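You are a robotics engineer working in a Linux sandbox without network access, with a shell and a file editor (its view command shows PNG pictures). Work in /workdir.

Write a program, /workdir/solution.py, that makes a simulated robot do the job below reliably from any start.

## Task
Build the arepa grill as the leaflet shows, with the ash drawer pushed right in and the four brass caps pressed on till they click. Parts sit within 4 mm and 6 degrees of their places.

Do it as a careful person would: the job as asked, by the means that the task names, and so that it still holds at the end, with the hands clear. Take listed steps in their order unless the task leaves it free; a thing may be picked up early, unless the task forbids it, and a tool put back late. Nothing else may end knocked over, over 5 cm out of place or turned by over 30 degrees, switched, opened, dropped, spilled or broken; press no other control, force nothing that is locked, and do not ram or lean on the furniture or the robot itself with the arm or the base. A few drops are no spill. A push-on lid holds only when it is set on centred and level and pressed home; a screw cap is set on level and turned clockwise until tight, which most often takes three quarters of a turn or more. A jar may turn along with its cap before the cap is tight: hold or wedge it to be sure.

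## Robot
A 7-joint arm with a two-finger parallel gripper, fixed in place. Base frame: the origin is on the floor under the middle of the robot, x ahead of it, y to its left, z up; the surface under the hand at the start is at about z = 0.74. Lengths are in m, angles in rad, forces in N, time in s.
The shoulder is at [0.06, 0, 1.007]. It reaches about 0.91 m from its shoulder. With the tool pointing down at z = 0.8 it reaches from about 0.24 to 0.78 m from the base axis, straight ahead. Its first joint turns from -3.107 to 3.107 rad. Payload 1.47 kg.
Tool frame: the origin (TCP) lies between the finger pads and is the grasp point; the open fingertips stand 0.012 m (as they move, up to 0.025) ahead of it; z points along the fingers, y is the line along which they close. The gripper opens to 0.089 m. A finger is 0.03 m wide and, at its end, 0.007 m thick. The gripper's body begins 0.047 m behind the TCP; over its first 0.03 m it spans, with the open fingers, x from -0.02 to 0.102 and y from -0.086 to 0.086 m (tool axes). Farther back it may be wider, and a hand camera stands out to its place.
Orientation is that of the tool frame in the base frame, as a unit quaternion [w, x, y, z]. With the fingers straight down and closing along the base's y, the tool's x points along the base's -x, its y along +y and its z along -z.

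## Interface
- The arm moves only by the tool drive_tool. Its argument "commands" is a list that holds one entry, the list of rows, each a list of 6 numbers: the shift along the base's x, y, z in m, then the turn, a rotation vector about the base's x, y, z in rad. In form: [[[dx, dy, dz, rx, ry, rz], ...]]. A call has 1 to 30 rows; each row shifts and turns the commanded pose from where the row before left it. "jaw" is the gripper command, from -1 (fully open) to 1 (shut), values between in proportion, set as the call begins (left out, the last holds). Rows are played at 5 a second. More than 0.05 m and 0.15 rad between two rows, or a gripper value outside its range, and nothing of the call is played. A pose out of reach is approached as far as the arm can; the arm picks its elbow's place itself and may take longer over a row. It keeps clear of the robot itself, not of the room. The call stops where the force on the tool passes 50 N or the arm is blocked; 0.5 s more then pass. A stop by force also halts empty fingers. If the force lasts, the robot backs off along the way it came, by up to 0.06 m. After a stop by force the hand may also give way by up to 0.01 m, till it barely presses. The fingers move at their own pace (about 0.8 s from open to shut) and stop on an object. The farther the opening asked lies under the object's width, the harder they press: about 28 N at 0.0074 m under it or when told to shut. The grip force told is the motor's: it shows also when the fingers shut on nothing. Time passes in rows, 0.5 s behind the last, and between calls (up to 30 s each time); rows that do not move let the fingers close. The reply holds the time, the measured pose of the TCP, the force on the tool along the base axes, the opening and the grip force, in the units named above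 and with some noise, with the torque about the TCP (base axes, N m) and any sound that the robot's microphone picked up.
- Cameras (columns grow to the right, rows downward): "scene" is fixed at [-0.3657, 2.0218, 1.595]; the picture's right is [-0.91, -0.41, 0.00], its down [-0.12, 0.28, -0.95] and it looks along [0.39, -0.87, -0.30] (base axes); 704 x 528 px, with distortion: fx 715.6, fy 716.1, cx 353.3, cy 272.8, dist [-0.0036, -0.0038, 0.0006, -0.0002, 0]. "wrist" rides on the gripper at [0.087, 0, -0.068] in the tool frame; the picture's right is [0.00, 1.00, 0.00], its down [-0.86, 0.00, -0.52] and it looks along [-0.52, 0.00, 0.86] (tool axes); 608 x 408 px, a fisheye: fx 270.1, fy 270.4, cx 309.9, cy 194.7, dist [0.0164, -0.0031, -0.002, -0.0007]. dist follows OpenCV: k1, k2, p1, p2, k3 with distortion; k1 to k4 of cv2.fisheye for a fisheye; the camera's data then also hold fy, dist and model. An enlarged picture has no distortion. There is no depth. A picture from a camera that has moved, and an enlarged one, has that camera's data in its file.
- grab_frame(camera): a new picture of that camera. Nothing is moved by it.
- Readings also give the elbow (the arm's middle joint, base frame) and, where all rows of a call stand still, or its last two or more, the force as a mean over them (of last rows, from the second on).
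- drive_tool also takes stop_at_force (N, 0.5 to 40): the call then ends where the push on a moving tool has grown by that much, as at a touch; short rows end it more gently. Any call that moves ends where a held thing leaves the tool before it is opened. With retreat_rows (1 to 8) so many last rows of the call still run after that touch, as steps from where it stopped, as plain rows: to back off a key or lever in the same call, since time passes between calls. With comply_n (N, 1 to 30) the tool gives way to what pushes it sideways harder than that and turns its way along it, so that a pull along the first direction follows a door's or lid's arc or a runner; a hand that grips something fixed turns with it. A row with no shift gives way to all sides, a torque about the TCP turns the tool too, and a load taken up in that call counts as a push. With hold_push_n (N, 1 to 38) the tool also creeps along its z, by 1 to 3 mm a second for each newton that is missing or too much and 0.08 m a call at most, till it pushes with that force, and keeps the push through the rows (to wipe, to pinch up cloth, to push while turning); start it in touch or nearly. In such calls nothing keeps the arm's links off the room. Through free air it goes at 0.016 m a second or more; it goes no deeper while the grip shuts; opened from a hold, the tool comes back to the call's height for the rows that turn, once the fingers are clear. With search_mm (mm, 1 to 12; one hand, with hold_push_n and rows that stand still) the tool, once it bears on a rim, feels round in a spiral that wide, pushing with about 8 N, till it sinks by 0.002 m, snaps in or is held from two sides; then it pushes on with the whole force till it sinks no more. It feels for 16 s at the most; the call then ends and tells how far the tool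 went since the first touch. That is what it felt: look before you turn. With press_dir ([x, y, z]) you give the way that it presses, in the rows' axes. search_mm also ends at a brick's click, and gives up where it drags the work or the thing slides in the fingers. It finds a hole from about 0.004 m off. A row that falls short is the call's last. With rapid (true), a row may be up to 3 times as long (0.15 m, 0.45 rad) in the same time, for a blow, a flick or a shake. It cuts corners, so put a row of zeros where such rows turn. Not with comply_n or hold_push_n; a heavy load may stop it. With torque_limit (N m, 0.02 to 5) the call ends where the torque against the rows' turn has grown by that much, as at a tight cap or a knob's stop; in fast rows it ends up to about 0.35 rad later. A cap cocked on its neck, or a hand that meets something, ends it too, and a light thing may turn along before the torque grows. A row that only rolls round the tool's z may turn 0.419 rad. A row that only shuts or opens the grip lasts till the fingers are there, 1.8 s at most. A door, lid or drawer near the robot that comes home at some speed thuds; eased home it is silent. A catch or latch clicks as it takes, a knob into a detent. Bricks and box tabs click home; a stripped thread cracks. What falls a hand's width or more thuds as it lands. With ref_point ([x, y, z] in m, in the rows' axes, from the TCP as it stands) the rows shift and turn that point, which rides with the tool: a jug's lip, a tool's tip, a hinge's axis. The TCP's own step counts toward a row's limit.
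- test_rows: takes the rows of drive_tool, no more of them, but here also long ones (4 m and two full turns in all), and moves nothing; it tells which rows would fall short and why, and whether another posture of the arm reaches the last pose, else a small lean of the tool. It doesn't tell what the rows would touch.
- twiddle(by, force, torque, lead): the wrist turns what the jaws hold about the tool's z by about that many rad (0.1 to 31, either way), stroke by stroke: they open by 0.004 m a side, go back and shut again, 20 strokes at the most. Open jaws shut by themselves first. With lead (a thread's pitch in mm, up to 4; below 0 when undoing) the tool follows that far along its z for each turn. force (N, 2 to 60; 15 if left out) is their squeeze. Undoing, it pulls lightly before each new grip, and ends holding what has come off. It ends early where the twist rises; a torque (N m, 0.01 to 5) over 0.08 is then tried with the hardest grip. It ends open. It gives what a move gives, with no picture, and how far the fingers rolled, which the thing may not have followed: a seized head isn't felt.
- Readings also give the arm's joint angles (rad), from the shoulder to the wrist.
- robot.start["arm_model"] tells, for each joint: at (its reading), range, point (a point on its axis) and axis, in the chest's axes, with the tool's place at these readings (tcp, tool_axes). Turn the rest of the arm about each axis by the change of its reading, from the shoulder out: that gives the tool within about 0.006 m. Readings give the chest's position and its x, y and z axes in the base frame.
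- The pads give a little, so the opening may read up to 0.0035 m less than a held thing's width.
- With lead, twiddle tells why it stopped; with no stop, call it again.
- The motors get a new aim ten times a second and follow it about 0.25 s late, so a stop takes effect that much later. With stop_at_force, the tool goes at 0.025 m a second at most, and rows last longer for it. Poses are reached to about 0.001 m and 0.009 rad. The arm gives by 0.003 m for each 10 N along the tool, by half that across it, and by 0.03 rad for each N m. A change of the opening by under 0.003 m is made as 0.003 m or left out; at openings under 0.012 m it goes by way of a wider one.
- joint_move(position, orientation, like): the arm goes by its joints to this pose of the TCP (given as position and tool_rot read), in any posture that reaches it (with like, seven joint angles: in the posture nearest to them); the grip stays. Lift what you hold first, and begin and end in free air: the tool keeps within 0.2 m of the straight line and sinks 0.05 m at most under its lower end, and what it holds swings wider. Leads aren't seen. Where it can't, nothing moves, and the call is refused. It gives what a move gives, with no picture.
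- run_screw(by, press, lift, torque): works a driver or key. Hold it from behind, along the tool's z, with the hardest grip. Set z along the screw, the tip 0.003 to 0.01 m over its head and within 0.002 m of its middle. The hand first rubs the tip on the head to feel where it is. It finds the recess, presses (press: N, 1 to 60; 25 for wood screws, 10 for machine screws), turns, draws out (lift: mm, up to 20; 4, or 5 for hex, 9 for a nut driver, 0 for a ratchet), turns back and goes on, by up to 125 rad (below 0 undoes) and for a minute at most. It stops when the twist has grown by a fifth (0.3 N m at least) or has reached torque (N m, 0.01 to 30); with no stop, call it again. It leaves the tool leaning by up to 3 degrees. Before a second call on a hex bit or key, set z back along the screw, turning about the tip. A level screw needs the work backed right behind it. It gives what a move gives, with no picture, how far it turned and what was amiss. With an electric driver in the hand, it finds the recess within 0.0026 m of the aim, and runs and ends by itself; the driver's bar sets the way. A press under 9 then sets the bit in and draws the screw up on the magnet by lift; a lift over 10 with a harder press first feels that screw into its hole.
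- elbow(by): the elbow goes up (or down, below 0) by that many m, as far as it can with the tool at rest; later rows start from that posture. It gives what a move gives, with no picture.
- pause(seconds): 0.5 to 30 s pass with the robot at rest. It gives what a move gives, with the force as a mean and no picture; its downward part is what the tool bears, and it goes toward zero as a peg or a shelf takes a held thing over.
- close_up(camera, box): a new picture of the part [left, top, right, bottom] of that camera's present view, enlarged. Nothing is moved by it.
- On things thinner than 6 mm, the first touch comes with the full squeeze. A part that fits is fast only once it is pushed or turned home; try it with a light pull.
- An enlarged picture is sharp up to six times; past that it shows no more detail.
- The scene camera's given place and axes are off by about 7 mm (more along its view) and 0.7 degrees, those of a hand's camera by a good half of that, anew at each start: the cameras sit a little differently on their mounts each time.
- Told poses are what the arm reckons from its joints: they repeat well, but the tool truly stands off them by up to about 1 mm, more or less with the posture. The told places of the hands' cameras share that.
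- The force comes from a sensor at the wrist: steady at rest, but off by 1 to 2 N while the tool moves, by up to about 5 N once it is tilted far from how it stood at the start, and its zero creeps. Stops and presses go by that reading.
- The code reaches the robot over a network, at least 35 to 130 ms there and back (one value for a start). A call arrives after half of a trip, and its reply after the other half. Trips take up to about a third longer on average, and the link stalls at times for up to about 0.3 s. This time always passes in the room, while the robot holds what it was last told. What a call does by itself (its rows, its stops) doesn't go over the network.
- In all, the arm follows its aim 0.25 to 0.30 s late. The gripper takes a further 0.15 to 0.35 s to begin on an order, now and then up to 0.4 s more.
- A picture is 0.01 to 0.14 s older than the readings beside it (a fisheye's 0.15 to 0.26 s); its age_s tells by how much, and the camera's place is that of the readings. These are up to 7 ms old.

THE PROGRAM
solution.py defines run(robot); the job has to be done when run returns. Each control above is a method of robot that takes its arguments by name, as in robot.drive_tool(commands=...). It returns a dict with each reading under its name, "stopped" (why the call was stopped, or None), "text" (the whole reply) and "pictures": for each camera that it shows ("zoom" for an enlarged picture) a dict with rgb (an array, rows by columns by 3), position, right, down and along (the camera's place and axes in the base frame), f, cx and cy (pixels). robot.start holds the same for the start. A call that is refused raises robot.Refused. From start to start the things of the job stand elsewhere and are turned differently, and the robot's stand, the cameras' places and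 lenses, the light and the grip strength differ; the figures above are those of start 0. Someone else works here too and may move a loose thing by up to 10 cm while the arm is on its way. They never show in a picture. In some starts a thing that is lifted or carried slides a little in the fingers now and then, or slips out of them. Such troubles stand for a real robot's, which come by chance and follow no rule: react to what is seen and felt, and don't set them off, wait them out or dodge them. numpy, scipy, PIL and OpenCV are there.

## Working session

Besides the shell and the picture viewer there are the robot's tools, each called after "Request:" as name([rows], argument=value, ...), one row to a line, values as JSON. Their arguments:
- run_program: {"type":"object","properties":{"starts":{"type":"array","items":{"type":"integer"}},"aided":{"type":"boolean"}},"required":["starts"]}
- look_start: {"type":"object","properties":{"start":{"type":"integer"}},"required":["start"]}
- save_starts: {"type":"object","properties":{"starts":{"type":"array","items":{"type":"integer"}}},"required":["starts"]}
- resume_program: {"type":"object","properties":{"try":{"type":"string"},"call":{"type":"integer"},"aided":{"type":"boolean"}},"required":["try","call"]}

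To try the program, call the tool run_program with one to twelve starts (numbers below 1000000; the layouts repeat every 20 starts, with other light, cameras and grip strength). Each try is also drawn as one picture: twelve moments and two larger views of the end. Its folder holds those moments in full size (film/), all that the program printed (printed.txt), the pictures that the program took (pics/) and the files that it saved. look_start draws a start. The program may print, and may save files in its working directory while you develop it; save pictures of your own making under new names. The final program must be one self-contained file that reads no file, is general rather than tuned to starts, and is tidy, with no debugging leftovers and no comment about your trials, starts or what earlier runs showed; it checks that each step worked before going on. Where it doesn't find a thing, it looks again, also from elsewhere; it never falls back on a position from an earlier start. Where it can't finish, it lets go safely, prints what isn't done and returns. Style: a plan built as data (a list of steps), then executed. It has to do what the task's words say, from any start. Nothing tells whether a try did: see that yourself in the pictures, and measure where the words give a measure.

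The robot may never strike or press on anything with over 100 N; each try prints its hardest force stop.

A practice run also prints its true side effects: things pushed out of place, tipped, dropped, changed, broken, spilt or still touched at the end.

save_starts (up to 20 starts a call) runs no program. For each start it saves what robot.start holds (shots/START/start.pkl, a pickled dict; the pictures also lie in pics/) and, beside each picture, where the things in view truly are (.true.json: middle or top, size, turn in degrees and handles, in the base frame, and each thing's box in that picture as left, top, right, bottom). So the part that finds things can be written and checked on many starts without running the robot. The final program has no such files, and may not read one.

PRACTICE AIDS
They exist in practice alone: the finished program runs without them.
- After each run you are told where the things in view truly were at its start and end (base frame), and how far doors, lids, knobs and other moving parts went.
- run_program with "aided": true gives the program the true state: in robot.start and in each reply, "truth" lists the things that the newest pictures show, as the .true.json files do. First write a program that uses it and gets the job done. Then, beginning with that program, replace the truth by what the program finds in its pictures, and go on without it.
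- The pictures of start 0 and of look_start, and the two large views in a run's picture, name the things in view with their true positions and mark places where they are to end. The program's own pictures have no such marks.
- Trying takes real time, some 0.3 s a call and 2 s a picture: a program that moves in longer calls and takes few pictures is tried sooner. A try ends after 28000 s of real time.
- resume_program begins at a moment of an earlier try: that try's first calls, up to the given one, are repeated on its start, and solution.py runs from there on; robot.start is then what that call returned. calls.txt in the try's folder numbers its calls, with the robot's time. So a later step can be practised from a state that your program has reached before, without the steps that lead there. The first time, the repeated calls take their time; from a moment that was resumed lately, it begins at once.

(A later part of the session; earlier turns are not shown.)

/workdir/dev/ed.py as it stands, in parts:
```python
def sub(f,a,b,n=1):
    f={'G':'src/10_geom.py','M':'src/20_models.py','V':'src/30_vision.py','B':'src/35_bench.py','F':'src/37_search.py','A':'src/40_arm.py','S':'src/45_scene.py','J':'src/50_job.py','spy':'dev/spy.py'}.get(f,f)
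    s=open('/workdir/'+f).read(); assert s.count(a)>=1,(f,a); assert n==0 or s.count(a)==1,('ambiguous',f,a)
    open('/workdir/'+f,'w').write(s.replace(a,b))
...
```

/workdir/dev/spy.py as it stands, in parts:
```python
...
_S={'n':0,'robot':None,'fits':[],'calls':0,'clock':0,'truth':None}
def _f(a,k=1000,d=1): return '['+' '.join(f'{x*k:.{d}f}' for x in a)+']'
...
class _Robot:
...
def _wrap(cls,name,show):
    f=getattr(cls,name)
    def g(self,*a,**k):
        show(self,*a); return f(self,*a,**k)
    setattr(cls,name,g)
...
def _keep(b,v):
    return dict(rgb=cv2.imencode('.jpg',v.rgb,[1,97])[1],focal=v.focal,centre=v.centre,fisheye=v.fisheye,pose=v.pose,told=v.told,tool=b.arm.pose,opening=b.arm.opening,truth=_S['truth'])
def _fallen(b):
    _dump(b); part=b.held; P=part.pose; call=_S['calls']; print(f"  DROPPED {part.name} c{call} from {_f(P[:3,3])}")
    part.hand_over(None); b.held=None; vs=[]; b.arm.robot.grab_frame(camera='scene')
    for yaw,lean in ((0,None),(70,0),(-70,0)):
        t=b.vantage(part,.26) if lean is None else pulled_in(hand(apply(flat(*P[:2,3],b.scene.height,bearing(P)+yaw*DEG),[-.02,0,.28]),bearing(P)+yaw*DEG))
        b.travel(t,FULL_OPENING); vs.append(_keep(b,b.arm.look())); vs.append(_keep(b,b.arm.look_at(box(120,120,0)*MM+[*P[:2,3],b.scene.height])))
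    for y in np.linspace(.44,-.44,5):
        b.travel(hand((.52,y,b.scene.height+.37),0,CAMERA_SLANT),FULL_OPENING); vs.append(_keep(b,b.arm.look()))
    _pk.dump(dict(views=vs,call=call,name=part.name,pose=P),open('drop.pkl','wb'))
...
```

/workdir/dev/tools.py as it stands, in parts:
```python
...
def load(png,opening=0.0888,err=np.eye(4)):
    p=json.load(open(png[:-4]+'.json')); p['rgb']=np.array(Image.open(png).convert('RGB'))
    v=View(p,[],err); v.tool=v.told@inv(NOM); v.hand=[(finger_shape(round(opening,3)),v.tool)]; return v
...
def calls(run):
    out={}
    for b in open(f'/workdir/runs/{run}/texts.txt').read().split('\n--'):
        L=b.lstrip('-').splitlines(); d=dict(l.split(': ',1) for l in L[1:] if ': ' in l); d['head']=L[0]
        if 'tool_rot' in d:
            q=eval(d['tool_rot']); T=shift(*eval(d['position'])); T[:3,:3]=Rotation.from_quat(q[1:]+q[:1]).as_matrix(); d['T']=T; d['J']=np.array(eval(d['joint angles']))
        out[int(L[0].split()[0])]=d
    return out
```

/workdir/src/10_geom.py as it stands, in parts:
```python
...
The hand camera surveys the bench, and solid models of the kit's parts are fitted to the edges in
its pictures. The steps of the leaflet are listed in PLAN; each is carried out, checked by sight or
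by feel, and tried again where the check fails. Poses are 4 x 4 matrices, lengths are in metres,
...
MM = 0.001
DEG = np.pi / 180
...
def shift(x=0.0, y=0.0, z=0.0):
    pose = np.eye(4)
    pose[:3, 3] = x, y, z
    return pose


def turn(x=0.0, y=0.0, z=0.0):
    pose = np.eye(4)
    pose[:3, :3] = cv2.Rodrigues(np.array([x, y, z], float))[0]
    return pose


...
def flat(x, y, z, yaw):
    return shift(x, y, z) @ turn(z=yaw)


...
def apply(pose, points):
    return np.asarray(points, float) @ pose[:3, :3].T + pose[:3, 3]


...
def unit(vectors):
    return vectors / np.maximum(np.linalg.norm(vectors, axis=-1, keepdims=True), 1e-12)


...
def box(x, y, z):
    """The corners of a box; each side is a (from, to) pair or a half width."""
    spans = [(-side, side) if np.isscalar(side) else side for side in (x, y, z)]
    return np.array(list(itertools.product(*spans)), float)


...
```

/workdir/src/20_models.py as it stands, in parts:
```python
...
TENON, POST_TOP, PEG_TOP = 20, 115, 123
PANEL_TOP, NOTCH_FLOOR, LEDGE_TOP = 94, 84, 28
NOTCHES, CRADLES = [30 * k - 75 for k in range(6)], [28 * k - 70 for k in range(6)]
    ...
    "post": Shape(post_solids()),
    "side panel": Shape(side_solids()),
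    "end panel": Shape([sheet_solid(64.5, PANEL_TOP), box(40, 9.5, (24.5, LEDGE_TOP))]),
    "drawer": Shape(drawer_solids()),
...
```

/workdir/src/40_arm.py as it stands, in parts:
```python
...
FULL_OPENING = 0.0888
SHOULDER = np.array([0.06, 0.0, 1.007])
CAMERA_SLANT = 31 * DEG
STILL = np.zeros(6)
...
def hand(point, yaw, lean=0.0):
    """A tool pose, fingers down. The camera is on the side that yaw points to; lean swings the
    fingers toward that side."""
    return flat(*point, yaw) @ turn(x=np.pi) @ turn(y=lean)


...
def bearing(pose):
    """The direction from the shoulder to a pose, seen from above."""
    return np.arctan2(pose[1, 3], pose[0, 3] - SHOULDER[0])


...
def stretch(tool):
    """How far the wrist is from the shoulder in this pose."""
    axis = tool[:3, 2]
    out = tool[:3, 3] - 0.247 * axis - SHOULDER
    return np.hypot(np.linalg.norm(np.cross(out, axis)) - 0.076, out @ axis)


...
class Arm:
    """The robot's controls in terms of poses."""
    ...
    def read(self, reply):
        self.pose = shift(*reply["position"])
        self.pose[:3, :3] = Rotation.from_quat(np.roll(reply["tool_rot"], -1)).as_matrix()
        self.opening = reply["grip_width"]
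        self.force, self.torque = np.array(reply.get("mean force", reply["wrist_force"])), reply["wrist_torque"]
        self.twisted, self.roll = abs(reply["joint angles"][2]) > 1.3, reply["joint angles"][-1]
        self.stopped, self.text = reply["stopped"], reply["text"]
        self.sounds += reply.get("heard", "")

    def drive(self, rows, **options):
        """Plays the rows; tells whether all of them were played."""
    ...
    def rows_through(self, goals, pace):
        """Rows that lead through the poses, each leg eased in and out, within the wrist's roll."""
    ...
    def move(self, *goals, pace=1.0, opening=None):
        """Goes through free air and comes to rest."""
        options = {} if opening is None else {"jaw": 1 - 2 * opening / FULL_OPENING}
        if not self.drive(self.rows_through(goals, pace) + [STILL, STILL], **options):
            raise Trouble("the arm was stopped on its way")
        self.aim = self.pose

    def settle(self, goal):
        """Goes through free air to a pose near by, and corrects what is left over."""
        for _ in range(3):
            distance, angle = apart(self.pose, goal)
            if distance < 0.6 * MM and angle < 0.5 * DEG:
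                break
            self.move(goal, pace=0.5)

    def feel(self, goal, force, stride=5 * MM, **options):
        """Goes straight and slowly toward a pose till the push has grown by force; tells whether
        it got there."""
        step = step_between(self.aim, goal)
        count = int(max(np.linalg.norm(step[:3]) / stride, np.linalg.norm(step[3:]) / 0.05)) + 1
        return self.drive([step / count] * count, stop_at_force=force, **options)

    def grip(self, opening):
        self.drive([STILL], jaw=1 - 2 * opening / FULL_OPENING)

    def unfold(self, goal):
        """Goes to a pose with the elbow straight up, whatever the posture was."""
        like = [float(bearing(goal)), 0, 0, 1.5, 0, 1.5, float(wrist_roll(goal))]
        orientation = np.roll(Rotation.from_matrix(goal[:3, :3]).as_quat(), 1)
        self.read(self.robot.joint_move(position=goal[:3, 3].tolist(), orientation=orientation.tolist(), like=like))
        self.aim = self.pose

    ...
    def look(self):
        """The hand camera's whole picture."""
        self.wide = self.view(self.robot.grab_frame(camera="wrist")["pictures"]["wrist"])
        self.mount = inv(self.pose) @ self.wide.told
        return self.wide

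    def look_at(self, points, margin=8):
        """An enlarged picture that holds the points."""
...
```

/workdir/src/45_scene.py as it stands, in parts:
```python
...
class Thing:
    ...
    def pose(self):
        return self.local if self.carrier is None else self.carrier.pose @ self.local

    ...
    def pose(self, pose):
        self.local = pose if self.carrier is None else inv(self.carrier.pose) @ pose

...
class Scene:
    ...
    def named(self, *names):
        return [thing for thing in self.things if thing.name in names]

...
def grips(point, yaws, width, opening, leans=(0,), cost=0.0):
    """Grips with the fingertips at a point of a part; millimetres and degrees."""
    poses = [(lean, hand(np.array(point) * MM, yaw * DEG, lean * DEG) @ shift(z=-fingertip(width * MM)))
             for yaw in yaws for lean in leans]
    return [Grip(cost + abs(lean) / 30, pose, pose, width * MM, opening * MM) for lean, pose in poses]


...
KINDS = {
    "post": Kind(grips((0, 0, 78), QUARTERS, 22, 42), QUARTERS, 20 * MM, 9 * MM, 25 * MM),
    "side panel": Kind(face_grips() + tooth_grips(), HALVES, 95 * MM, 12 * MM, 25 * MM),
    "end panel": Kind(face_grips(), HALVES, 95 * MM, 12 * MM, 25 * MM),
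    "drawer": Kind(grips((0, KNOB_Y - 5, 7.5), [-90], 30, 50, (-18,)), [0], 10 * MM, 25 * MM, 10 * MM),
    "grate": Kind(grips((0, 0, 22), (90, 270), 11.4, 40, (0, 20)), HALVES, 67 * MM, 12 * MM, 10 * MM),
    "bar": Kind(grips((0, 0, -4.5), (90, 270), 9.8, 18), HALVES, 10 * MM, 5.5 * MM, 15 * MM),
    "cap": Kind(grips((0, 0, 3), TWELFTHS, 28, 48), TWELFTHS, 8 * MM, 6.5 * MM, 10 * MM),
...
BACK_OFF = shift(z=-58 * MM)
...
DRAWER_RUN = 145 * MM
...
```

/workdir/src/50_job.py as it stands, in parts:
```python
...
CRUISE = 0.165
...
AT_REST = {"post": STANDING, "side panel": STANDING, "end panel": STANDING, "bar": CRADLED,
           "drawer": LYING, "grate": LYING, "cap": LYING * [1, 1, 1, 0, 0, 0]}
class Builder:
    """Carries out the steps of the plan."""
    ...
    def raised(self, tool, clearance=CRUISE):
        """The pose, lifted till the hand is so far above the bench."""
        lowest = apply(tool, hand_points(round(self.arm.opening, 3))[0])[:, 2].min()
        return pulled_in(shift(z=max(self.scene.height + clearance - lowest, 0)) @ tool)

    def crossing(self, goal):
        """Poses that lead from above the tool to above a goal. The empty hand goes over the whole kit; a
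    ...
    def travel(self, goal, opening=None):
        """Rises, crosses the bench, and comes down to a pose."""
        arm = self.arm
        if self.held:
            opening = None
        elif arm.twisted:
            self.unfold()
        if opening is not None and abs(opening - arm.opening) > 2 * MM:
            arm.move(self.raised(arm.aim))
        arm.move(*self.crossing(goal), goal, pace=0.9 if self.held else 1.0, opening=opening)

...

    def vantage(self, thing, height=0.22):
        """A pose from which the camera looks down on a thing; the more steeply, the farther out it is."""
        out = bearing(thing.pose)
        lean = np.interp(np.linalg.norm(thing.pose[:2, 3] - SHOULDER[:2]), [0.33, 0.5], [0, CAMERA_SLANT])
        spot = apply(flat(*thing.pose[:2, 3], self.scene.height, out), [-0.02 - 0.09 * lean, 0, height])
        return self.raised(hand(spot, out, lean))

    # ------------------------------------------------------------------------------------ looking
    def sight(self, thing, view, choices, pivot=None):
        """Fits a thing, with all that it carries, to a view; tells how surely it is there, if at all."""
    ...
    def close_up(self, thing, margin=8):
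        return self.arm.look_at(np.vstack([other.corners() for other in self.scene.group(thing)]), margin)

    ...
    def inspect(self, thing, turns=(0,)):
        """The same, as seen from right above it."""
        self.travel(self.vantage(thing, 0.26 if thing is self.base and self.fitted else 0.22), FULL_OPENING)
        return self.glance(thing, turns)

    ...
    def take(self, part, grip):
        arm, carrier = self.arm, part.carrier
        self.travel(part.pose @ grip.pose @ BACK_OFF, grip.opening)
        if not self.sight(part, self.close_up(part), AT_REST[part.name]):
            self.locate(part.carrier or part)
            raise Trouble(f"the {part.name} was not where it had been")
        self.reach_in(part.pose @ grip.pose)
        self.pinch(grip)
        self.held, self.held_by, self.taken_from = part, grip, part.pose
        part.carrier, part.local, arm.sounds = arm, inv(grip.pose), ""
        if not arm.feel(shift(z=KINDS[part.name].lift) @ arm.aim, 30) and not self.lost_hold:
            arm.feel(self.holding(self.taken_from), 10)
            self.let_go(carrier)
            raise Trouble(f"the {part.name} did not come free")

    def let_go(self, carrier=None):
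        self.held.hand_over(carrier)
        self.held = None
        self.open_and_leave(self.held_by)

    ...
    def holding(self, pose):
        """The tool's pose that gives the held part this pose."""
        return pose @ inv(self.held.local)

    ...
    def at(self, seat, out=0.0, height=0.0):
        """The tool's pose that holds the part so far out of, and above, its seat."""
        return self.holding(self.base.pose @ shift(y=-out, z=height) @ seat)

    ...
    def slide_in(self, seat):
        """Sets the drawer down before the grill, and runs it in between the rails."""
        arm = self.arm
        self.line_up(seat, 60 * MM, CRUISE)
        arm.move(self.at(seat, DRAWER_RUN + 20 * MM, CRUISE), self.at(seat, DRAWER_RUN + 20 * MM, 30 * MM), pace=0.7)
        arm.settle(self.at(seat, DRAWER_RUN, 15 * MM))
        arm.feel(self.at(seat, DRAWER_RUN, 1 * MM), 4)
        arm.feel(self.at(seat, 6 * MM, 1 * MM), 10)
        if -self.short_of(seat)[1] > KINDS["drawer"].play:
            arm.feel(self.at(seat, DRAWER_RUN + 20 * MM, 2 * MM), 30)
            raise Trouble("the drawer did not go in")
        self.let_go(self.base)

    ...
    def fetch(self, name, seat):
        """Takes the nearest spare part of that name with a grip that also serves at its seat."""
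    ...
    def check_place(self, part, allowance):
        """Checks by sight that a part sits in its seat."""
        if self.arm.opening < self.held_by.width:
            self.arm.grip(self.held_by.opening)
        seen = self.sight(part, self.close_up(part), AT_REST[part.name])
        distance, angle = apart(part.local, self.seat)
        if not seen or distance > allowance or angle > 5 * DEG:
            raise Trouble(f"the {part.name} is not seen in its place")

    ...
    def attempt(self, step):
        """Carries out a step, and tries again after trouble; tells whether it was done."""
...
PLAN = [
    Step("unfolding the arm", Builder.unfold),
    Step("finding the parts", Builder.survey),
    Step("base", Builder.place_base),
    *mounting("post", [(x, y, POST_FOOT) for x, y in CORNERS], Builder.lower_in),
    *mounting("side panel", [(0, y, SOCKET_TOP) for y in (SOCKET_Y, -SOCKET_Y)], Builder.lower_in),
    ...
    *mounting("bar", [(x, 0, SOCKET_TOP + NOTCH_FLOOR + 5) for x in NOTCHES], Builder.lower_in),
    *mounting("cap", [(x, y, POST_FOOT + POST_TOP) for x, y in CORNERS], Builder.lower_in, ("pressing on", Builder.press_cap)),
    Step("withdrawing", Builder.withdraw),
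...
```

```bash
cd /workdir && cp -r src /tmp/src_ctx7 && cat dev/ed.py mk.sh && cat > /tmp/e.py <<'E'
exec(open('/workdir/dev/ed.py').read())
sub('M','PANEL_TOP, NOTCH_FLOOR, LEDGE_TOP = 94, 84, 28','PANEL_TOP, NOTCH_FLOOR, LEDGE_TOP = 94, 84, 32')
sub('M','box(40, 9.5, (24.5, LEDGE_TOP))','box(40, 9.3, (LEDGE_TOP - 3, LEDGE_TOP))')
sub('A','''        self.stopped, self.text = reply["stopped"], reply["text"]
''','''        self.elbow, self.stopped, self.text = np.array(reply["elbow"]), reply["stopped"], reply["text"]
''')
sub('A','''    def unfold(self, goal):''','''    def lift_elbow(self):
        """Brings the elbow back to the top, if it has swung out sideways."""
        out = turn(z=bearing(self.pose @ shift(z=-0.25)))
        if abs((self.elbow - SHOULDER) @ out[:3, 1]) > 0.1:
            self.read(self.robot.elbow(by=0.3))
            self.aim = self.pose

    def unfold(self, goal):''')
sub('J','''        elif arm.twisted:
            self.unfold()
''','''        elif arm.twisted:
            self.unfold()
        arm.lift_elbow()
''')
sub('J','''    def vantage(self, thing, height=0.22):
        """A pose from which the camera looks down on a thing; the more steeply, the farther out it is."""
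        out = bearing(thing.pose)
        lean = np.interp(np.linalg.norm(thing.pose[:2, 3] - SHOULDER[:2]), [0.33, 0.5], [0, CAMERA_SLANT])
        spot = apply(flat(*thing.pose[:2, 3], self.scene.height, out), [-0.02 - 0.09 * lean, 0, height])
        return self.raised(hand(spot, out, lean))
''','''    def vantage(self, pose, height):
        """A pose from which the camera looks down on a place; the more steeply, the farther out it is."""
        out = bearing(pose)
        lean = np.interp(np.linalg.norm(pose[:2, 3] - SHOULDER[:2]), [0.33, 0.5], [0, CAMERA_SLANT])
        spot = apply(flat(*pose[:2, 3], self.scene.height, out), [-0.02 - 0.09 * lean, 0, height])
        return self.raised(hand(spot, out, lean))

    def three_sides(self, pose):
        """Poses from which the camera looks down on a place from three sides."""
        out = pose[:2, 3] - SHOULDER[:2]
        middle = flat(*SHOULDER[:2] + unit(out) * np.clip(np.linalg.norm(out), 0.3, 0.72), 0, bearing(pose))
        offsets = (0, 0.1), (0.12 * np.sign(0.48 - np.linalg.norm(out)), 0), (0, -0.1)
        return [self.vantage(middle @ shift(*offset), 0.24) for offset in offsets]

    def standpoint(self, part, tool):
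        """Where to look at a part from, with the fingers drawn back to this pose: a panel is hard to judge edge-on."""
        sides = [shift(z=12 * MM) @ tool @ shift(y=y) for y in (-40 * MM, 40 * MM)]
        return min(sides, key=lambda side: abs(stretch(side) - 0.4)) if "panel" in part.name else tool
''')
sub('J','self.vantage(thing, 0.26','self.vantage(thing.pose, 0.26')
sub('J','''        self.travel(part.pose @ grip.pose @ BACK_OFF, grip.opening)
''','''        self.travel(self.standpoint(part, part.pose @ grip.pose @ BACK_OFF), grip.opening)
''')
sub('J','''        if not arm.feel(shift(z=KINDS[part.name].lift) @ arm.aim, 30) and not self.lost_hold:
            arm.feel(self.holding(self.taken_from), 10)
            self.let_go(carrier)
            raise''','''        if not arm.feel(shift(z=KINDS[part.name].lift) @ arm.aim, 30):
            if not self.lost_hold:
                arm.feel(self.holding(self.taken_from), 10)
                self.let_go(carrier)
            raise''')
sub('J','''        seen = self.sight(part, self.close_up(part), AT_REST[part.name])
        distance''','''        self.arm.settle(self.standpoint(part, self.arm.aim))
        seen = self.sight(part, self.close_up(part), AT_REST[part.name])
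        distance''')
sub('J','''        arm.move(self.at(seat, DRAWER_RUN + 20 * MM, CRUISE), self.at(seat, DRAWER_RUN + 20 * MM, 30 * MM), pace=0.7)
''','''        for out, height in (DRAWER_RUN + 10 * MM, CRUISE), (DRAWER_RUN + 10 * MM, 30 * MM):
            arm.lift_elbow()
            arm.move(self.at(seat, out, height), pace=0.7)
''')
sub('J','self.at(seat, DRAWER_RUN + 20 * MM, 2 * MM)','self.at(seat, DRAWER_RUN + 10 * MM, 2 * MM)')
sub('S','grips((0, 0, -4.5), (90, 270), 9.8, 18)','grips((0, 0, -4.5), (90, 270), 9.8, 18, (0, 18))')
sub('spy','t=b.vantage(part,.26)','t=b.vantage(P,.26)')
sub('spy','''_wrap(Builder,'unfold\'''','''_el0=Arm.lift_elbow
_rd1=Arm.read
def _rd(self,r): _rd1(self,r); _S['J']=np.array(r['joint angles'])
Arm.read=_rd
def _el(self):
    c,t,J=_S['calls'],_S['clock'],_S['J']; _el0(self)
    if _S['calls']>c: print(f"  elbow c{c} {_S['clock']-t:.1f}s {_f(J,1/DEG,0)} > {_f(_S['J'],1/DEG,0)}")
Arm.lift_elbow=_el
_wrap(Builder,'unfold\'''')
E
python /tmp/e.py && cat > dev/h3.py <<'E'

# ---- harness: lets go of parts on the way, and records views of where they land
def _record(b,part,P,n):
    b.held=None; b.scene.things.remove(part); vs=[]; b.arm.move(shift(z=.02)@b.arm.aim); before=_S.get('last_truth')
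    for t in b.three_sides(P):
        b.travel(t,FULL_OPENING); vs.append(_keep(b,b.arm.look()))
    key={'side panel':'notched','end panel':'ledged'}.get(part.name,part.name); known=[apply(t.pose,t.shape.middle) for t in b.scene.named(part.name)]+_S['lost']
    ts=[t for v in vs for t in v['truth'] if key in t['name'] and all(np.linalg.norm(k-t['centre'])>.008 for k in known)]
    true=ts[-1] if ts else None; c=np.array(true['centre']) if true else np.r_[P[:2,3],b.scene.height]
    if true: _S['lost'].append(c)
    print(f"  LANDED {part.name} from {_f(P[:3,3],d=0)} -> {true}")
    r=(part.shape.radius+.02 if true else .13)
    for t in b.three_sides(shift(*c))[::-1]:
        b.travel(t,FULL_OPENING); vs.append(_keep(b,b.arm.look_at(box(r,r,0)+c)))
    T=b.scene.things
    _pk.dump(dict(views=vs,name=part.name,pose=P,true=true,lost=list(_S['lost']),height=b.scene.height,things=[(t.name,t.pose,T.index(t.carrier) if t.carrier else None) for t in T],
        edge=b.scene.to_edge.astype(np.float16),clutter=b.scene.to_clutter.astype(np.float16)),open(f'fall{n:02d}.pkl','wb'))
def _drop(b,name,seat,way,rng,n):
    b.fetch(name,seat); part=b.held; arm=b.arm
    goal=b.at(b.seat,60*MM,CRUISE) if name=='drawer' else b.at(b.seat,0,KINDS[name].mouth+20*MM)
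    rows=arm.rows_through([*b.crossing(goal),goal],.9); k=int(rng.uniform(0,1)*len(rows))
    if k>2: arm.drive(rows[:k-2])
    P=part.pose; arm.drive(rows[max(k-2,0):k+1]+[STILL]*3,jaw=1-2*(b.held_by.width+.005)/FULL_OPENING); arm.aim=arm.pose
    _record(b,part,part.pose,n)
def run(robot):
    robot=_Robot(robot); b=Builder(robot); _S['lost']=[]; seed=int(robot.start['pictures']['wrist']['rgb'].astype(np.int64).sum()); rng=np.random.default_rng(seed)
    role=seed%5; n=0; print('ROLE',role)
    for step in PLAN[:-1]:
        name=step.arguments[0] if step.arguments else None; i=int(step.title.split()[-3]) if name else 0
        if role<2: drop=name=='post' or name=='cap' and i<3 or name=='bar' and i<3 or name and 'panel' in name and i==1; skip=not drop and step not in PLAN[:3]
        elif role==2: drop=name=='post' and i>2 or name in('drawer','grate') or name and 'panel' in name; skip=not drop and step not in PLAN[:5]
        else: drop=name=='bar' and i in(1,4,6) or name=='cap'; skip='pressing' in step.title
        if skip: continue
        if drop:
            print('== DROP',step.title,_S['calls'],_S['clock']); n+=1
            try: _drop(b,*step.arguments,rng,n)
            except (Trouble,robot.Refused) as e:
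                print('harness:',e)
                if b.held: b.arm.grip(b.held_by.opening); _record(b,b.held,b.held.pose,n)
        elif not b.attempt(step): break
    print(" "*2600+f"END c{_S['calls']} t{_S['clock']:.0f} cpu{_time.process_time():.0f} real{_time.time()-_T0:.0f} rss0")
def _ff(b): _record(b,b.held,b.held.pose,90)
Builder.find_fallen=_ff
E
./mk.sh dev/h3.py && python -c "import solution" && python - <<'E'
import pickle,numpy as np
d=pickle.load(open('/workdir/shots/0/start.pkl','rb')); print(d.keys())
E
python dev/t4.py 2>&1 | tail -22 | cut -c1-220
```

```text
def sub(f,a,b,n=1):
    f={'G':'src/10_geom.py','M':'src/20_models.py','V':'src/30_vision.py','B':'src/35_bench.py','F':'src/37_search.py','A':'src/40_arm.py','S':'src/45_scene.py','J':'src/50_job.py','spy':'dev/spy.py'}.get(f,f)
    s=open('/workdir/'+f).read(); assert s.count(a)>=1,(f,a); assert n==0 or s.count(a)==1,('ambiguous',f,a)
    open('/workdir/'+f,'w').write(s.replace(a,b))
def cut(f,a,b,new):
    p='/workdir/'+{'G':'src/10_geom.py','M':'src/20_models.py','V':'src/30_vision.py','B':'src/35_bench.py','F':'src/37_search.py','F':'src/37_search.py','A':'src/40_arm.py','S':'src/45_scene.py','J':'src/50_job.py','spy':'dev/spy.py'}.get(f,f)
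    s=open(p).read(); i=s.index(a); j=s.index(b,i+1) if b else len(s); open(p,'w').write(s[:i]+new+s[j:])
#!/bin/sh
# ./mk.sh -> dev build with logging; ./mk.sh final -> clean build
cd /workdir; if [ "$1" = final ]; then cat src/*.py > solution.py; else cat src/*.py dev/spy.py $1 > solution.py; fi; python -m py_compile solution.py
dict_keys(['stopped', 'text', 'clock', 'position', 'tool_rot', 'wrist_force', 'wrist_torque', 'grip_width', 'finger_force', 'joint angles', 'elbow', 'chest position', 'chest axes', 'pictures', 'arm_model'])
0  | lean 0 x0 z87 w 3 | lean 25 x0 z92 w 3 | lean 0 x0 z87 w 3 | lean 0 x0 z87 w 3 || direct False workable False lean 35 cost 1.7 [-74.  16.  33.] 0.3
1  | lean 0 x0 z87 w 3 | lean 25 x0 z92 w 3 | lean 0 x0 z87 w 3 | lean 0 x0 z87 w 3 || direct False workable True lean 48 cost 2.1 [74. 20. 32.] 0.1
2  | lean 0 x0 z87 w 3 | lean 0 x0 z87 w 3 | lean 0 x0 z87 w 3 | lean 0 x0 z87 w 3 || direct True workable True lean 18 cost 0.6 [  0. -81.  31.] 0.3
3  | lean 0 x0 z87 w 3 | lean 0 x0 z87 w 3 | lean 0 x0 z87 w 3 | lean 0 x0 z87 w 3 || direct False workable False lean 48 cost 2.1 [-74.   8.  32.] 0.1
4  | lean 0 x0 z87 w 3 | lean 0 x0 z87 w 3 | lean 0 x0 z87 w 3 | lean 0 x0 z87 w 3 || direct False workable False lean 20 cost 1.2 [-74.  18.  33.] 0.1
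5  | lean 0 x0 z87 w 3 | lean 0 x0 z87 w 3 | lean 0 x0 z87 w 3 | lean 0 x0 z87 w 3 || direct False workable True lean 35 cost 1.7 [ 2. 78. 33.] 0.1
6  | lean 0 x0 z87 w 3 | lean 0 x0 z87 w 3 | lean 0 x0 z87 w 3 | lean 0 x0 z87 w 3 || direct False workable False lean 0 cost 0.5 [12. 78. 29.] 0.1
7  | lean 0 x0 z87 w 3 | lean 0 x0 z87 w 3 | lean 0 x0 z87 w 3 | lean 0 x0 z87 w 3 || direct False workable False lean 35 cost 1.7 [-74.  12.  33.] 0.1
8  | lean 0 x0 z87 w 3 | lean 0 x0 z87 w 3 | lean 0 x0 z87 w 3 | lean 0 x0 z87 w 3 || direct False workable False lean 48 cost 2.1 [-6. 78. 32.] 0.1
9  | lean 25 x0 z92 w 3 | lean 15 x0 z110 w 19 | lean 0 x0 z87 w 3 | lean 0 x0 z87 w 3 || direct False workable False lean 35 cost 1.7 [ 2. 78. 33.] 0.3
10  | lean 0 x0 z87 w 3 | lean 25 x0 z92 w 3 | lean 0 x0 z87 w 3 | lean 0 x0 z87 w 3 || direct False workable False lean 0 cost 0.5 [74.  2. 29.] 0.1
11  | lean 0 x0 z87 w 3 | lean 25 x0 z92 w 3 | lean 0 x0 z87 w 3 | lean 0 x0 z87 w 3 || direct False workable False lean 35 cost 1.7 [74. 16. 33.] 0.1
12  | lean 0 x0 z87 w 3 | lean 0 x0 z87 w 3 | lean 0 x0 z87 w 3 | lean 0 x0 z87 w 3 || direct False workable True lean 35 cost 1.7 [74. 16. 33.] 0.1
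13  | lean 25 x0 z92 w 3 | lean 25 x0 z108 w 19 | lean 0 x0 z87 w 3 | lean 0 x0 z87 w 3 || direct False workable False lean 48 cost 2.1 [ 6. 78. 32.] 0.1
14  | lean 0 x0 z87 w 3 | lean 0 x0 z87 w 3 | lean 0 x0 z87 w 3 | lean 0 x0 z87 w 3 || direct False workable True lean 35 cost 1.7 [-2. 78. 33.] 0.1
15  | lean 45 x0 z96 w 3 | lean 35 x0 z107 w 19 | lean 0 x0 z87 w 3 | lean 25 x0 z92 w 3 || direct False workable False lean 35 cost 3.3 [ 44. -44.  33.] 0.1
16  | lean 0 x0 z87 w 3 | lean 0 x0 z87 w 3 | lean 0 x0 z87 w 3 | lean 0 x0 z87 w 3 || direct False workable False lean 20 cost 1.2 [74. 10. 33.] 0.1
17  | lean 0 x0 z87 w 3 | lean 0 x0 z87 w 3 | lean 0 x0 z87 w 3 | lean 0 x0 z87 w 3 || direct True workable False lean 18 cost 0.6 [  0. -81.  31.] 0.1
18  | lean 25 x0 z92 w 3 | lean 25 x0 z108 w 19 | lean 0 x0 z87 w 3 | lean 0 x0 z87 w 3 || direct False workable False lean 48 cost 2.1 [-74.   8.  32.] 0.1
19  | lean 0 x0 z87 w 3 | lean 25 x0 z92 w 3 | lean 0 x0 z87 w 3 | lean 0 x0 z87 w 3 || direct False workable False lean 20 cost 1.2 [74. 10. 33.] 0.1
```

Request:
run_program(starts=[40,41,42,43,44,46,47,50,53,54,56,58], aided=true)

```text
start 40: the program ran to its end; ended at 1110 s after 595 calls; force stops 0; side effects: none; picture: runs/016_start40/film.png
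truly, at the start (base frame, m): grill base middle [0.522, 0.043, 0.757], turned -161.0 degrees; grooved corner post middle [0.435, 0.39, 0.813], turned -90.0 degrees; grooved corner post middle [0.435, 0.336, 0.813], turned -90.0 degrees; grooved corner post middle [0.435, 0.282, 0.813], turned -90.0 degrees; grooved corner post middle [0.435, 0.228, 0.813], turned -90.0 degrees; notched side panel middle [0.689, 0.315, 0.797], turned -90.0 degrees; ledged end panel middle [0.584, 0.315, 0.797], turned -90.0 degrees; notched side panel middle [0.639, 0.315, 0.797], turned -90.0 degrees; ledged end panel middle [0.531, 0.315, 0.797], turned -90.0 degrees; ash drawer middle [0.724, -0.5, 0.749], turned 17.0 degrees; charcoal grate middle [0.643, -0.213, 0.762], turned 1.0 degrees; grill bar middle [0.399, -0.368, 0.765], turned 0.0 degrees; grill bar middle [0.427, -0.368, 0.765], turned 0.0 degrees; grill bar middle [0.453, -0.368, 0.765], turned 0.0 degrees; grill bar middle [0.481, -0.368, 0.765], turned 0.0 degrees; grill bar middle [0.509, -0.368, 0.765], turned 0.0 degrees
truly, at the end (base frame, m): grill base middle [0.606, 0.003, 0.757], turned -111.0 degrees; grooved corner post middle [0.503, -0.071, 0.815], turned 159.0 degrees; grooved corner post middle [0.577, 0.126, 0.815], turned -111.0 degrees; grooved corner post middle [0.635, -0.12, 0.816], turned -111.0 degrees; grooved corner post middle [0.709, 0.077, 0.816], turned -111.0 degrees; notched side panel middle [0.541, 0.028, 0.821], turned -111.0 degrees; ledged end panel middle [0.569, -0.096, 0.821], turned 159.0 degrees; notched side panel middle [0.673, -0.021, 0.821], turned -111.0 degrees; ledged end panel middle [0.643, 0.101, 0.821], turned 159.0 degrees; ash drawer middle [0.591, 0.009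, 0.761], turned -111.0 degrees; charcoal grate middle [0.606, 0.003, 0.828], turned -111.0 degrees; grill bar middle [0.588, -0.026, 0.849], turned 60.0 degrees; grill bar middle [0.623, 0.045, 0.863], turned 69.0 degrees; grill bar middle [0.612, 0.017, 0.863], turned 69.0 degrees; grill bar middle [0.584, -0.069, 0.866], turned 68.0 degrees; grill bar middle [0.59, -0.039, 0.863], turned 70.0 degrees
                                                                                                                                                                                                                                                                                                                                                                                                                                                                                                                                                                                                                                                                                                                                                                                                                                                                                                                                                                                                                                                                                                                                                                                                                                                                                                                                                                                                                                                                                                                                                                                                                                                                                                                                                                                                                                                                                                                                                                                                                                                                         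                                                                                                                                                                                                                                                                                                                                                                                                                                                                                        END c595 t1110 cpu97 real2073 rss0

start 41: the program ran to its end; ended at 926 s after 478 calls; force stops 0; side effects: none; picture: runs/016_start41/film.png
truly, at the start (base frame, m): grill base middle [0.617, -0.081, 0.757], turned 103.0 degrees; grooved corner post middle [0.485, 0.29, 0.813], turned -90.0 degrees; grooved corner post middle [0.485, 0.236, 0.813], turned -90.0 degrees; grooved corner post middle [0.485, 0.182, 0.813], turned -90.0 degrees; grooved corner post middle [0.485, 0.128, 0.813], turned -90.0 degrees; notched side panel middle [0.739, 0.215, 0.797], turned -90.0 degrees; ledged end panel middle [0.634, 0.215, 0.797], turned -90.0 degrees; notched side panel middle [0.689, 0.215, 0.797], turned -90.0 degrees; ledged end panel middle [0.581, 0.215, 0.797], turned -90.0 degrees; ash drawer middle [0.747, -0.527, 0.749], turned 50.0 degrees; charcoal grate middle [0.691, -0.304, 0.762], turned 0.0 degrees; grill bar middle [0.449, -0.468, 0.765], turned 0.0 degrees; grill bar middle [0.477, -0.468, 0.765], turned 0.0 degrees; grill bar middle [0.503, -0.468, 0.765], turned 0.0 degrees; grill bar middle [0.531, -0.468, 0.765], turned 0.0 degrees; grill bar middle [0.559, -0.468, 0.765], turned 0.0 degrees
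truly, at the end (base frame, m): grill base middle [0.576, -0.081, 0.757], turned -74.0 degrees; grooved corner post middle [0.538, -0.201, 0.815], turned -74.0 degrees; grooved corner post middle [0.479, 0.0, 0.815], turned -74.0 degrees; grooved corner post middle [0.673, -0.162, 0.815], turned -73.0 degrees; grooved corner post middle [0.613, 0.04, 0.815], turned -73.0 degrees; notched side panel middle [0.508, -0.101, 0.821], turned 106.0 degrees; ledged end panel middle [0.605, -0.182, 0.821], turned -163.0 degrees; notched side panel middle [0.643, -0.061, 0.821], turned 106.0 degrees; ledged end panel middle [0.546, 0.02, 0.821], turned -163.0 degrees; ash drawer middle [0.56, -0.085, 0.761], turned -73.0 degrees; charcoal grate middle [0.576, -0.08, 0.828], turned 106.0 degrees; grill bar middle [0.474, -0.364, 0.76], turned 0.0 degrees; grill bar middle [0.563, -0.037, 0.863], turned 106.0 degrees; grill bar middle [0.572, -0.065, 0.863], turned 106.0 degrees; grill bar middle [0.536, -0.468, 0.767], turned -5.0 degrees; grill bar middle [0.589, -0.123, 0.863], turned 107.0 degrees
                                                                                                                                                                                                                                                                                                                                                                                                                                                                                                                                                                                                                                                                                                                                                                                                                                                                                                                                                                                                                                                                                                                                                                                                                                                                                                                                          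                                                                                                                                                                                                                                                                                                                                                                                                                                                                                                                                                                                                                                                                                                                                                                                                                                                                                                                                                                                                                                                                                                                                                                                                                        END c478 t926 cpu92 real1841 rss0

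start 42: the program ran to its end; ended at 1092 s after 574 calls; force stops 0; side effects: none; picture: runs/016_start42/film.png
truly, at the start (base frame, m): grill base middle [0.606, -0.088, 0.757], turned 91.0 degrees; grooved corner post middle [0.385, 0.29, 0.813], turned -90.0 degrees; grooved corner post middle [0.385, 0.236, 0.813], turned -90.0 degrees; grooved corner post middle [0.385, 0.182, 0.813], turned -90.0 degrees; grooved corner post middle [0.385, 0.128, 0.813], turned -90.0 degrees; notched side panel middle [0.639, 0.215, 0.797], turned -90.0 degrees; ledged end panel middle [0.534, 0.215, 0.797], turned -90.0 degrees; notched side panel middle [0.589, 0.215, 0.797], turned -90.0 degrees; ledged end panel middle [0.481, 0.215, 0.797], turned -90.0 degrees; ash drawer middle [0.67, -0.539, 0.749], turned -152.0 degrees; charcoal grate middle [0.584, -0.309, 0.762], turned 1.0 degrees; grill bar middle [0.349, -0.468, 0.765], turned 0.0 degrees; grill bar middle [0.377, -0.468, 0.765], turned 0.0 degrees; grill bar middle [0.403, -0.468, 0.765], turned 0.0 degrees; grill bar middle [0.431, -0.468, 0.765], turned 0.0 degrees; grill bar middle [0.459, -0.468, 0.765], turned 0.0 degrees
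truly, at the end (base frame, m): grill base middle [0.57, -0.079, 0.757], turned -73.0 degrees; grooved corner post middle [0.533, -0.2, 0.815], turned -74.0 degrees; grooved corner post middle [0.472, 0.002, 0.815], turned -73.0 degrees; grooved corner post middle [0.667, -0.159, 0.815], turned -73.0 degrees; grooved corner post middle [0.606, 0.042, 0.815], turned -73.0 degrees; notched side panel middle [0.503, -0.099, 0.821], turned 107.0 degrees; ledged end panel middle [0.6, -0.18, 0.821], turned -163.0 degrees; notched side panel middle [0.637, -0.058, 0.821], turned 107.0 degrees; ledged end panel middle [0.54, 0.022, 0.821], turned -163.0 degrees; ash drawer middle [0.554, -0.083, 0.761], turned -73.0 degrees; charcoal grate middle [0.571, -0.079, 0.828], turned 107.0 degrees; grill bar middle [0.413, -0.335, 0.752], turned -130.0 degrees; grill bar middle [0.558, -0.035, 0.863], turned 107.0 degrees; grill bar middle [0.567, -0.064, 0.863], turned 107.0 degrees; grill bar middle [0.53, -0.279, 0.748], turned 44.0 degrees; grill bar middle [0.584, -0.121, 0.863], turned 107.0 degrees
                                                                                                                                                                                                                                                                                                                                                                                                                                                                                                                                                                                                                                                                                                                                                                                                                                                                                                                                                                                                                                                                                                                                                                                                                                                                                                                                        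                                                                                                                                                                                                                                                                                                                                                                                                                                                                                                                                                                                                                                                                                                                                                                                                                                                                                                                                                                                                                                                                                                                                                                                                                        END c574 t1092 cpu102 real2023 rss0

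start 43: the program ran to its end; ended at 942 s after 485 calls; force stops 0; side effects: none; picture: runs/016_start43/film.png
truly, at the start (base frame, m): grill base middle [0.566, -0.021, 0.757], turned -153.0 degrees; grooved corner post middle [0.435, 0.34, 0.813], turned -90.0 degrees; grooved corner post middle [0.435, 0.286, 0.813], turned -90.0 degrees; grooved corner post middle [0.435, 0.232, 0.813], turned -90.0 degrees; grooved corner post middle [0.435, 0.178, 0.813], turned -90.0 degrees; notched side panel middle [0.689, 0.265, 0.797], turned -90.0 degrees; ledged end panel middle [0.584, 0.265, 0.797], turned -90.0 degrees; notched side panel middle [0.639, 0.265, 0.797], turned -90.0 degrees; ledged end panel middle [0.531, 0.265, 0.797], turned -90.0 degrees; ash drawer middle [0.804, -0.43, 0.749], turned -100.0 degrees; charcoal grate middle [0.637, -0.248, 0.762], turned -8.0 degrees; grill bar middle [0.399, -0.418, 0.765], turned 0.0 degrees; grill bar middle [0.427, -0.418, 0.765], turned 0.0 degrees; grill bar middle [0.453, -0.418, 0.765], turned 0.0 degrees; grill bar middle [0.481, -0.418, 0.765], turned 0.0 degrees; grill bar middle [0.509, -0.418, 0.765], turned 0.0 degrees
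truly, at the end (base frame, m): grill base middle [0.574, -0.033, 0.757], turned -73.0 degrees; grooved corner post middle [0.538, -0.154, 0.815], turned -73.0 degrees; grooved corner post middle [0.476, 0.047, 0.815], turned -72.0 degrees; grooved corner post middle [0.671, -0.112, 0.815], turned -72.0 degrees; grooved corner post middle [0.609, 0.089, 0.815], turned -72.0 degrees; notched side panel middle [0.507, -0.053, 0.821], turned 107.0 degrees; ledged end panel middle [0.605, -0.133, 0.821], turned -163.0 degrees; notched side panel middle [0.64, -0.011, 0.821], turned 107.0 degrees; ledged end panel middle [0.542, 0.067, 0.821], turned -163.0 degrees; ash drawer middle [0.558, -0.037, 0.761], turned -73.0 degrees; charcoal grate middle [0.574, -0.032, 0.828], turned 107.0 degrees; grill bar middle [0.519, -0.194, 0.747], turned 25.0 degrees; grill bar middle [0.561, 0.011, 0.863], turned 107.0 degrees; grill bar middle [0.57, -0.018, 0.863], turned 107.0 degrees; grill bar middle [0.487, -0.229, 0.754], turned 103.0 degrees; grill bar middle [0.588, -0.075, 0.863], turned 107.0 degrees
                                                                                                                                                                                                                                                                                                                                                                                                                                                                                                                                                                                                                                                                                                                                                                                                                                                                                                                                                                                                                                                                                                                                                                                                                                                                                                                                    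                                                                                                                                                                                                                                                                                                                                                                                                                                                                                                                                                                                                                                                                                                                                                                                                                                                                                                                                                                                                                                                                                                                                                                                                                              END c485 t942 cpu81 real1795 rss0

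start 44: the program ran to its end; ended at 635 s after 354 calls; force stops 0; side effects: none; picture: runs/016_start44/film.png
truly, at the start (base frame, m): grill base middle [0.575, -0.02, 0.757], turned -86.0 degrees; grooved corner post middle [0.385, 0.34, 0.813], turned -90.0 degrees; grooved corner post middle [0.385, 0.286, 0.813], turned -90.0 degrees; grooved corner post middle [0.385, 0.232, 0.813], turned -90.0 degrees; grooved corner post middle [0.385, 0.178, 0.813], turned -90.0 degrees; notched side panel middle [0.639, 0.265, 0.797], turned -90.0 degrees; ledged end panel middle [0.534, 0.265, 0.797], turned -90.0 degrees; notched side panel middle [0.589, 0.265, 0.797], turned -90.0 degrees; ledged end panel middle [0.481, 0.265, 0.797], turned -90.0 degrees; ash drawer middle [0.679, -0.445, 0.749], turned -123.0 degrees; charcoal grate middle [0.58, -0.254, 0.762], turned 4.0 degrees; grill bar middle [0.349, -0.418, 0.765], turned 0.0 degrees; grill bar middle [0.377, -0.418, 0.765], turned 0.0 degrees; grill bar middle [0.403, -0.418, 0.765], turned 0.0 degrees; grill bar middle [0.431, -0.418, 0.765], turned 0.0 degrees; grill bar middle [0.459, -0.418, 0.765], turned 0.0 degrees
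truly, at the end (base frame, m): grill base middle [0.574, -0.031, 0.757], turned -70.0 degrees; grooved corner post middle [0.537, -0.001, 0.768], turned 18.0 degrees; grooved corner post middle [0.403, 0.094, 0.754], turned -93.0 degrees; grooved corner post middle [0.675, -0.106, 0.815], turned -70.0 degrees; grooved corner post middle [0.604, 0.092, 0.815], turned -70.0 degrees; notched side panel middle [0.594, 0.235, 0.776], turned -109.0 degrees; ledged end panel middle [0.537, 0.269, 0.797], turned -90.0 degrees; notched side panel middle [0.642, -0.005, 0.763], turned 148.0 degrees; ledged end panel middle [0.476, 0.277, 0.769], turned -92.0 degrees; ash drawer middle [0.449, -0.136, 0.759], turned -86.0 degrees; charcoal grate middle [0.604, -0.129, 0.79], turned 84.0 degrees; grill bar middle [0.349, -0.418, 0.765], turned 0.0 degrees; grill bar middle [0.377, -0.418, 0.765], turned 0.0 degrees; grill bar middle [0.403, -0.418, 0.765], turned 0.0 degrees; grill bar middle [0.431, -0.418, 0.765], turned 0.0 degrees; grill bar middle [0.459, -0.418, 0.765], turned 0.0 degrees
                                                                                                                                                                                                                                                                                                                                                                                                                                                                                                                                                                                                                                                                                                                                                                                                                                                                                                                                                                                                                                                                                                                                                                                                                                                                                                                                                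                                                                                                                                                                                                                                                                                                                                                                                                                                                                                                                                                                                                                                                                                                                                                                                                                                                                                                                                                                                                                                                                                                                                                                                                                  END c354 t635 cpu47 real1200 rss0

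start 46: the program ran to its end; ended at 696 s after 380 calls; force stops 3, the hardest at 50 N; side effects: none; picture: runs/016_start46/film.png
truly, at the start (base frame, m): grill base middle [0.387, 0.029, 0.757], turned -88.0 degrees; grooved corner post middle [0.385, 0.39, 0.813], turned -90.0 degrees; grooved corner post middle [0.385, 0.336, 0.813], turned -90.0 degrees; grooved corner post middle [0.385, 0.282, 0.813], turned -90.0 degrees; grooved corner post middle [0.385, 0.228, 0.813], turned -90.0 degrees; notched side panel middle [0.639, 0.315, 0.797], turned -90.0 degrees; ledged end panel middle [0.534, 0.315, 0.797], turned -90.0 degrees; notched side panel middle [0.589, 0.315, 0.797], turned -90.0 degrees; ledged end panel middle [0.481, 0.315, 0.797], turned -90.0 degrees; ash drawer middle [0.633, -0.408, 0.749], turned -5.0 degrees; charcoal grate middle [0.623, -0.084, 0.762], turned -84.0 degrees; grill bar middle [0.349, -0.368, 0.765], turned 0.0 degrees; grill bar middle [0.377, -0.368, 0.765], turned 0.0 degrees; grill bar middle [0.403, -0.368, 0.765], turned 0.0 degrees; grill bar middle [0.431, -0.368, 0.765], turned 0.0 degrees; grill bar middle [0.459, -0.368, 0.765], turned 0.0 degrees
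truly, at the end (base frame, m): grill base middle [0.563, 0.021, 0.757], turned -64.0 degrees; grooved corner post middle [0.426, 0.149, 0.754], turned 137.0 degrees; grooved corner post middle [0.385, 0.336, 0.813], turned -90.0 degrees; grooved corner post middle [0.613, -0.005, 0.768], turned -65.0 degrees; grooved corner post middle [0.385, 0.228, 0.813], turned -90.0 degrees; notched side panel middle [0.639, 0.315, 0.797], turned -90.0 degrees; ledged end panel middle [0.534, 0.315, 0.797], turned -90.0 degrees; notched side panel middle [0.647, 0.117, 0.763], turned 145.0 degrees; ledged end panel middle [0.482, 0.314, 0.797], turned -90.0 degrees; ash drawer middle [0.633, -0.408, 0.749], turned -5.0 degrees; charcoal grate middle [0.631, -0.21, 0.762], turned 7.0 degrees; grill bar middle [0.54, 0.047, 0.765], turned -75.0 degrees; grill bar middle [0.442, -0.205, 0.748], turned 43.0 degrees; grill bar middle [0.403, -0.368, 0.765], turned 0.0 degrees; grill bar middle [0.431, -0.368, 0.765], turned 0.0 degrees; grill bar middle [0.459, -0.368, 0.765], turned 0.0 degrees
                                                                                                                                                                                                                                                                                                                                                                                                                                                                                                                                                                                                                                                                                                                                                                                                                                                                                                                                                                                                                                                                                                                                                                                                                                                                                                                                                    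                                                                                                                                                                                                                                                                                                                                                                                                                                                                                                                                                                                                                                                                                                                                                                                                                                                                                                                                                                                                                                                                                                                                                                                                              END c380 t696 cpu80 real1322 rss0

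start 47: the program ran to its end; ended at 942 s after 480 calls; force stops 0; side effects: none; picture: runs/016_start47/film.png
truly, at the start (base frame, m): grill base middle [0.612, -0.113, 0.757], turned -137.0 degrees; grooved corner post middle [0.435, 0.24, 0.813], turned -90.0 degrees; grooved corner post middle [0.435, 0.186, 0.813], turned -90.0 degrees; grooved corner post middle [0.435, 0.132, 0.813], turned -90.0 degrees; grooved corner post middle [0.435, 0.078, 0.813], turned -90.0 degrees; notched side panel middle [0.689, 0.165, 0.797], turned -90.0 degrees; ledged end panel middle [0.584, 0.165, 0.797], turned -90.0 degrees; notched side panel middle [0.639, 0.165, 0.797], turned -90.0 degrees; ledged end panel middle [0.531, 0.165, 0.797], turned -90.0 degrees; ash drawer middle [0.68, -0.571, 0.749], turned -91.0 degrees; charcoal grate middle [0.599, -0.343, 0.762], turned 1.0 degrees; grill bar middle [0.399, -0.518, 0.765], turned 0.0 degrees; grill bar middle [0.427, -0.518, 0.765], turned 0.0 degrees; grill bar middle [0.453, -0.518, 0.765], turned 0.0 degrees; grill bar middle [0.481, -0.518, 0.765], turned 0.0 degrees; grill bar middle [0.509, -0.518, 0.765], turned 0.0 degrees
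truly, at the end (base frame, m): grill base middle [0.567, -0.117, 0.757], turned -80.0 degrees; grooved corner post middle [0.517, -0.233, 0.816], turned -80.0 degrees; grooved corner post middle [0.479, -0.026, 0.815], turned -80.0 degrees; grooved corner post middle [0.655, -0.207, 0.815], turned -80.0 degrees; grooved corner post middle [0.617, -0.001, 0.816], turned -80.0 degrees; notched side panel middle [0.498, -0.129, 0.821], turned 100.0 degrees; ledged end panel middle [0.585, -0.22, 0.821], turned -170.0 degrees; notched side panel middle [0.636, -0.104, 0.821], turned 100.0 degrees; ledged end panel middle [0.549, -0.013, 0.821], turned -170.0 degrees; ash drawer middle [0.551, -0.12, 0.761], turned -80.0 degrees; charcoal grate middle [0.569, -0.116, 0.828], turned 100.0 degrees; grill bar middle [0.461, -0.343, 0.747], turned 38.0 degrees; grill bar middle [0.56, -0.072, 0.863], turned 100.0 degrees; grill bar middle [0.565, -0.102, 0.863], turned 100.0 degrees; grill bar middle [0.594, -0.318, 0.748], turned -146.0 degrees; grill bar middle [0.576, -0.161, 0.863], turned 100.0 degrees
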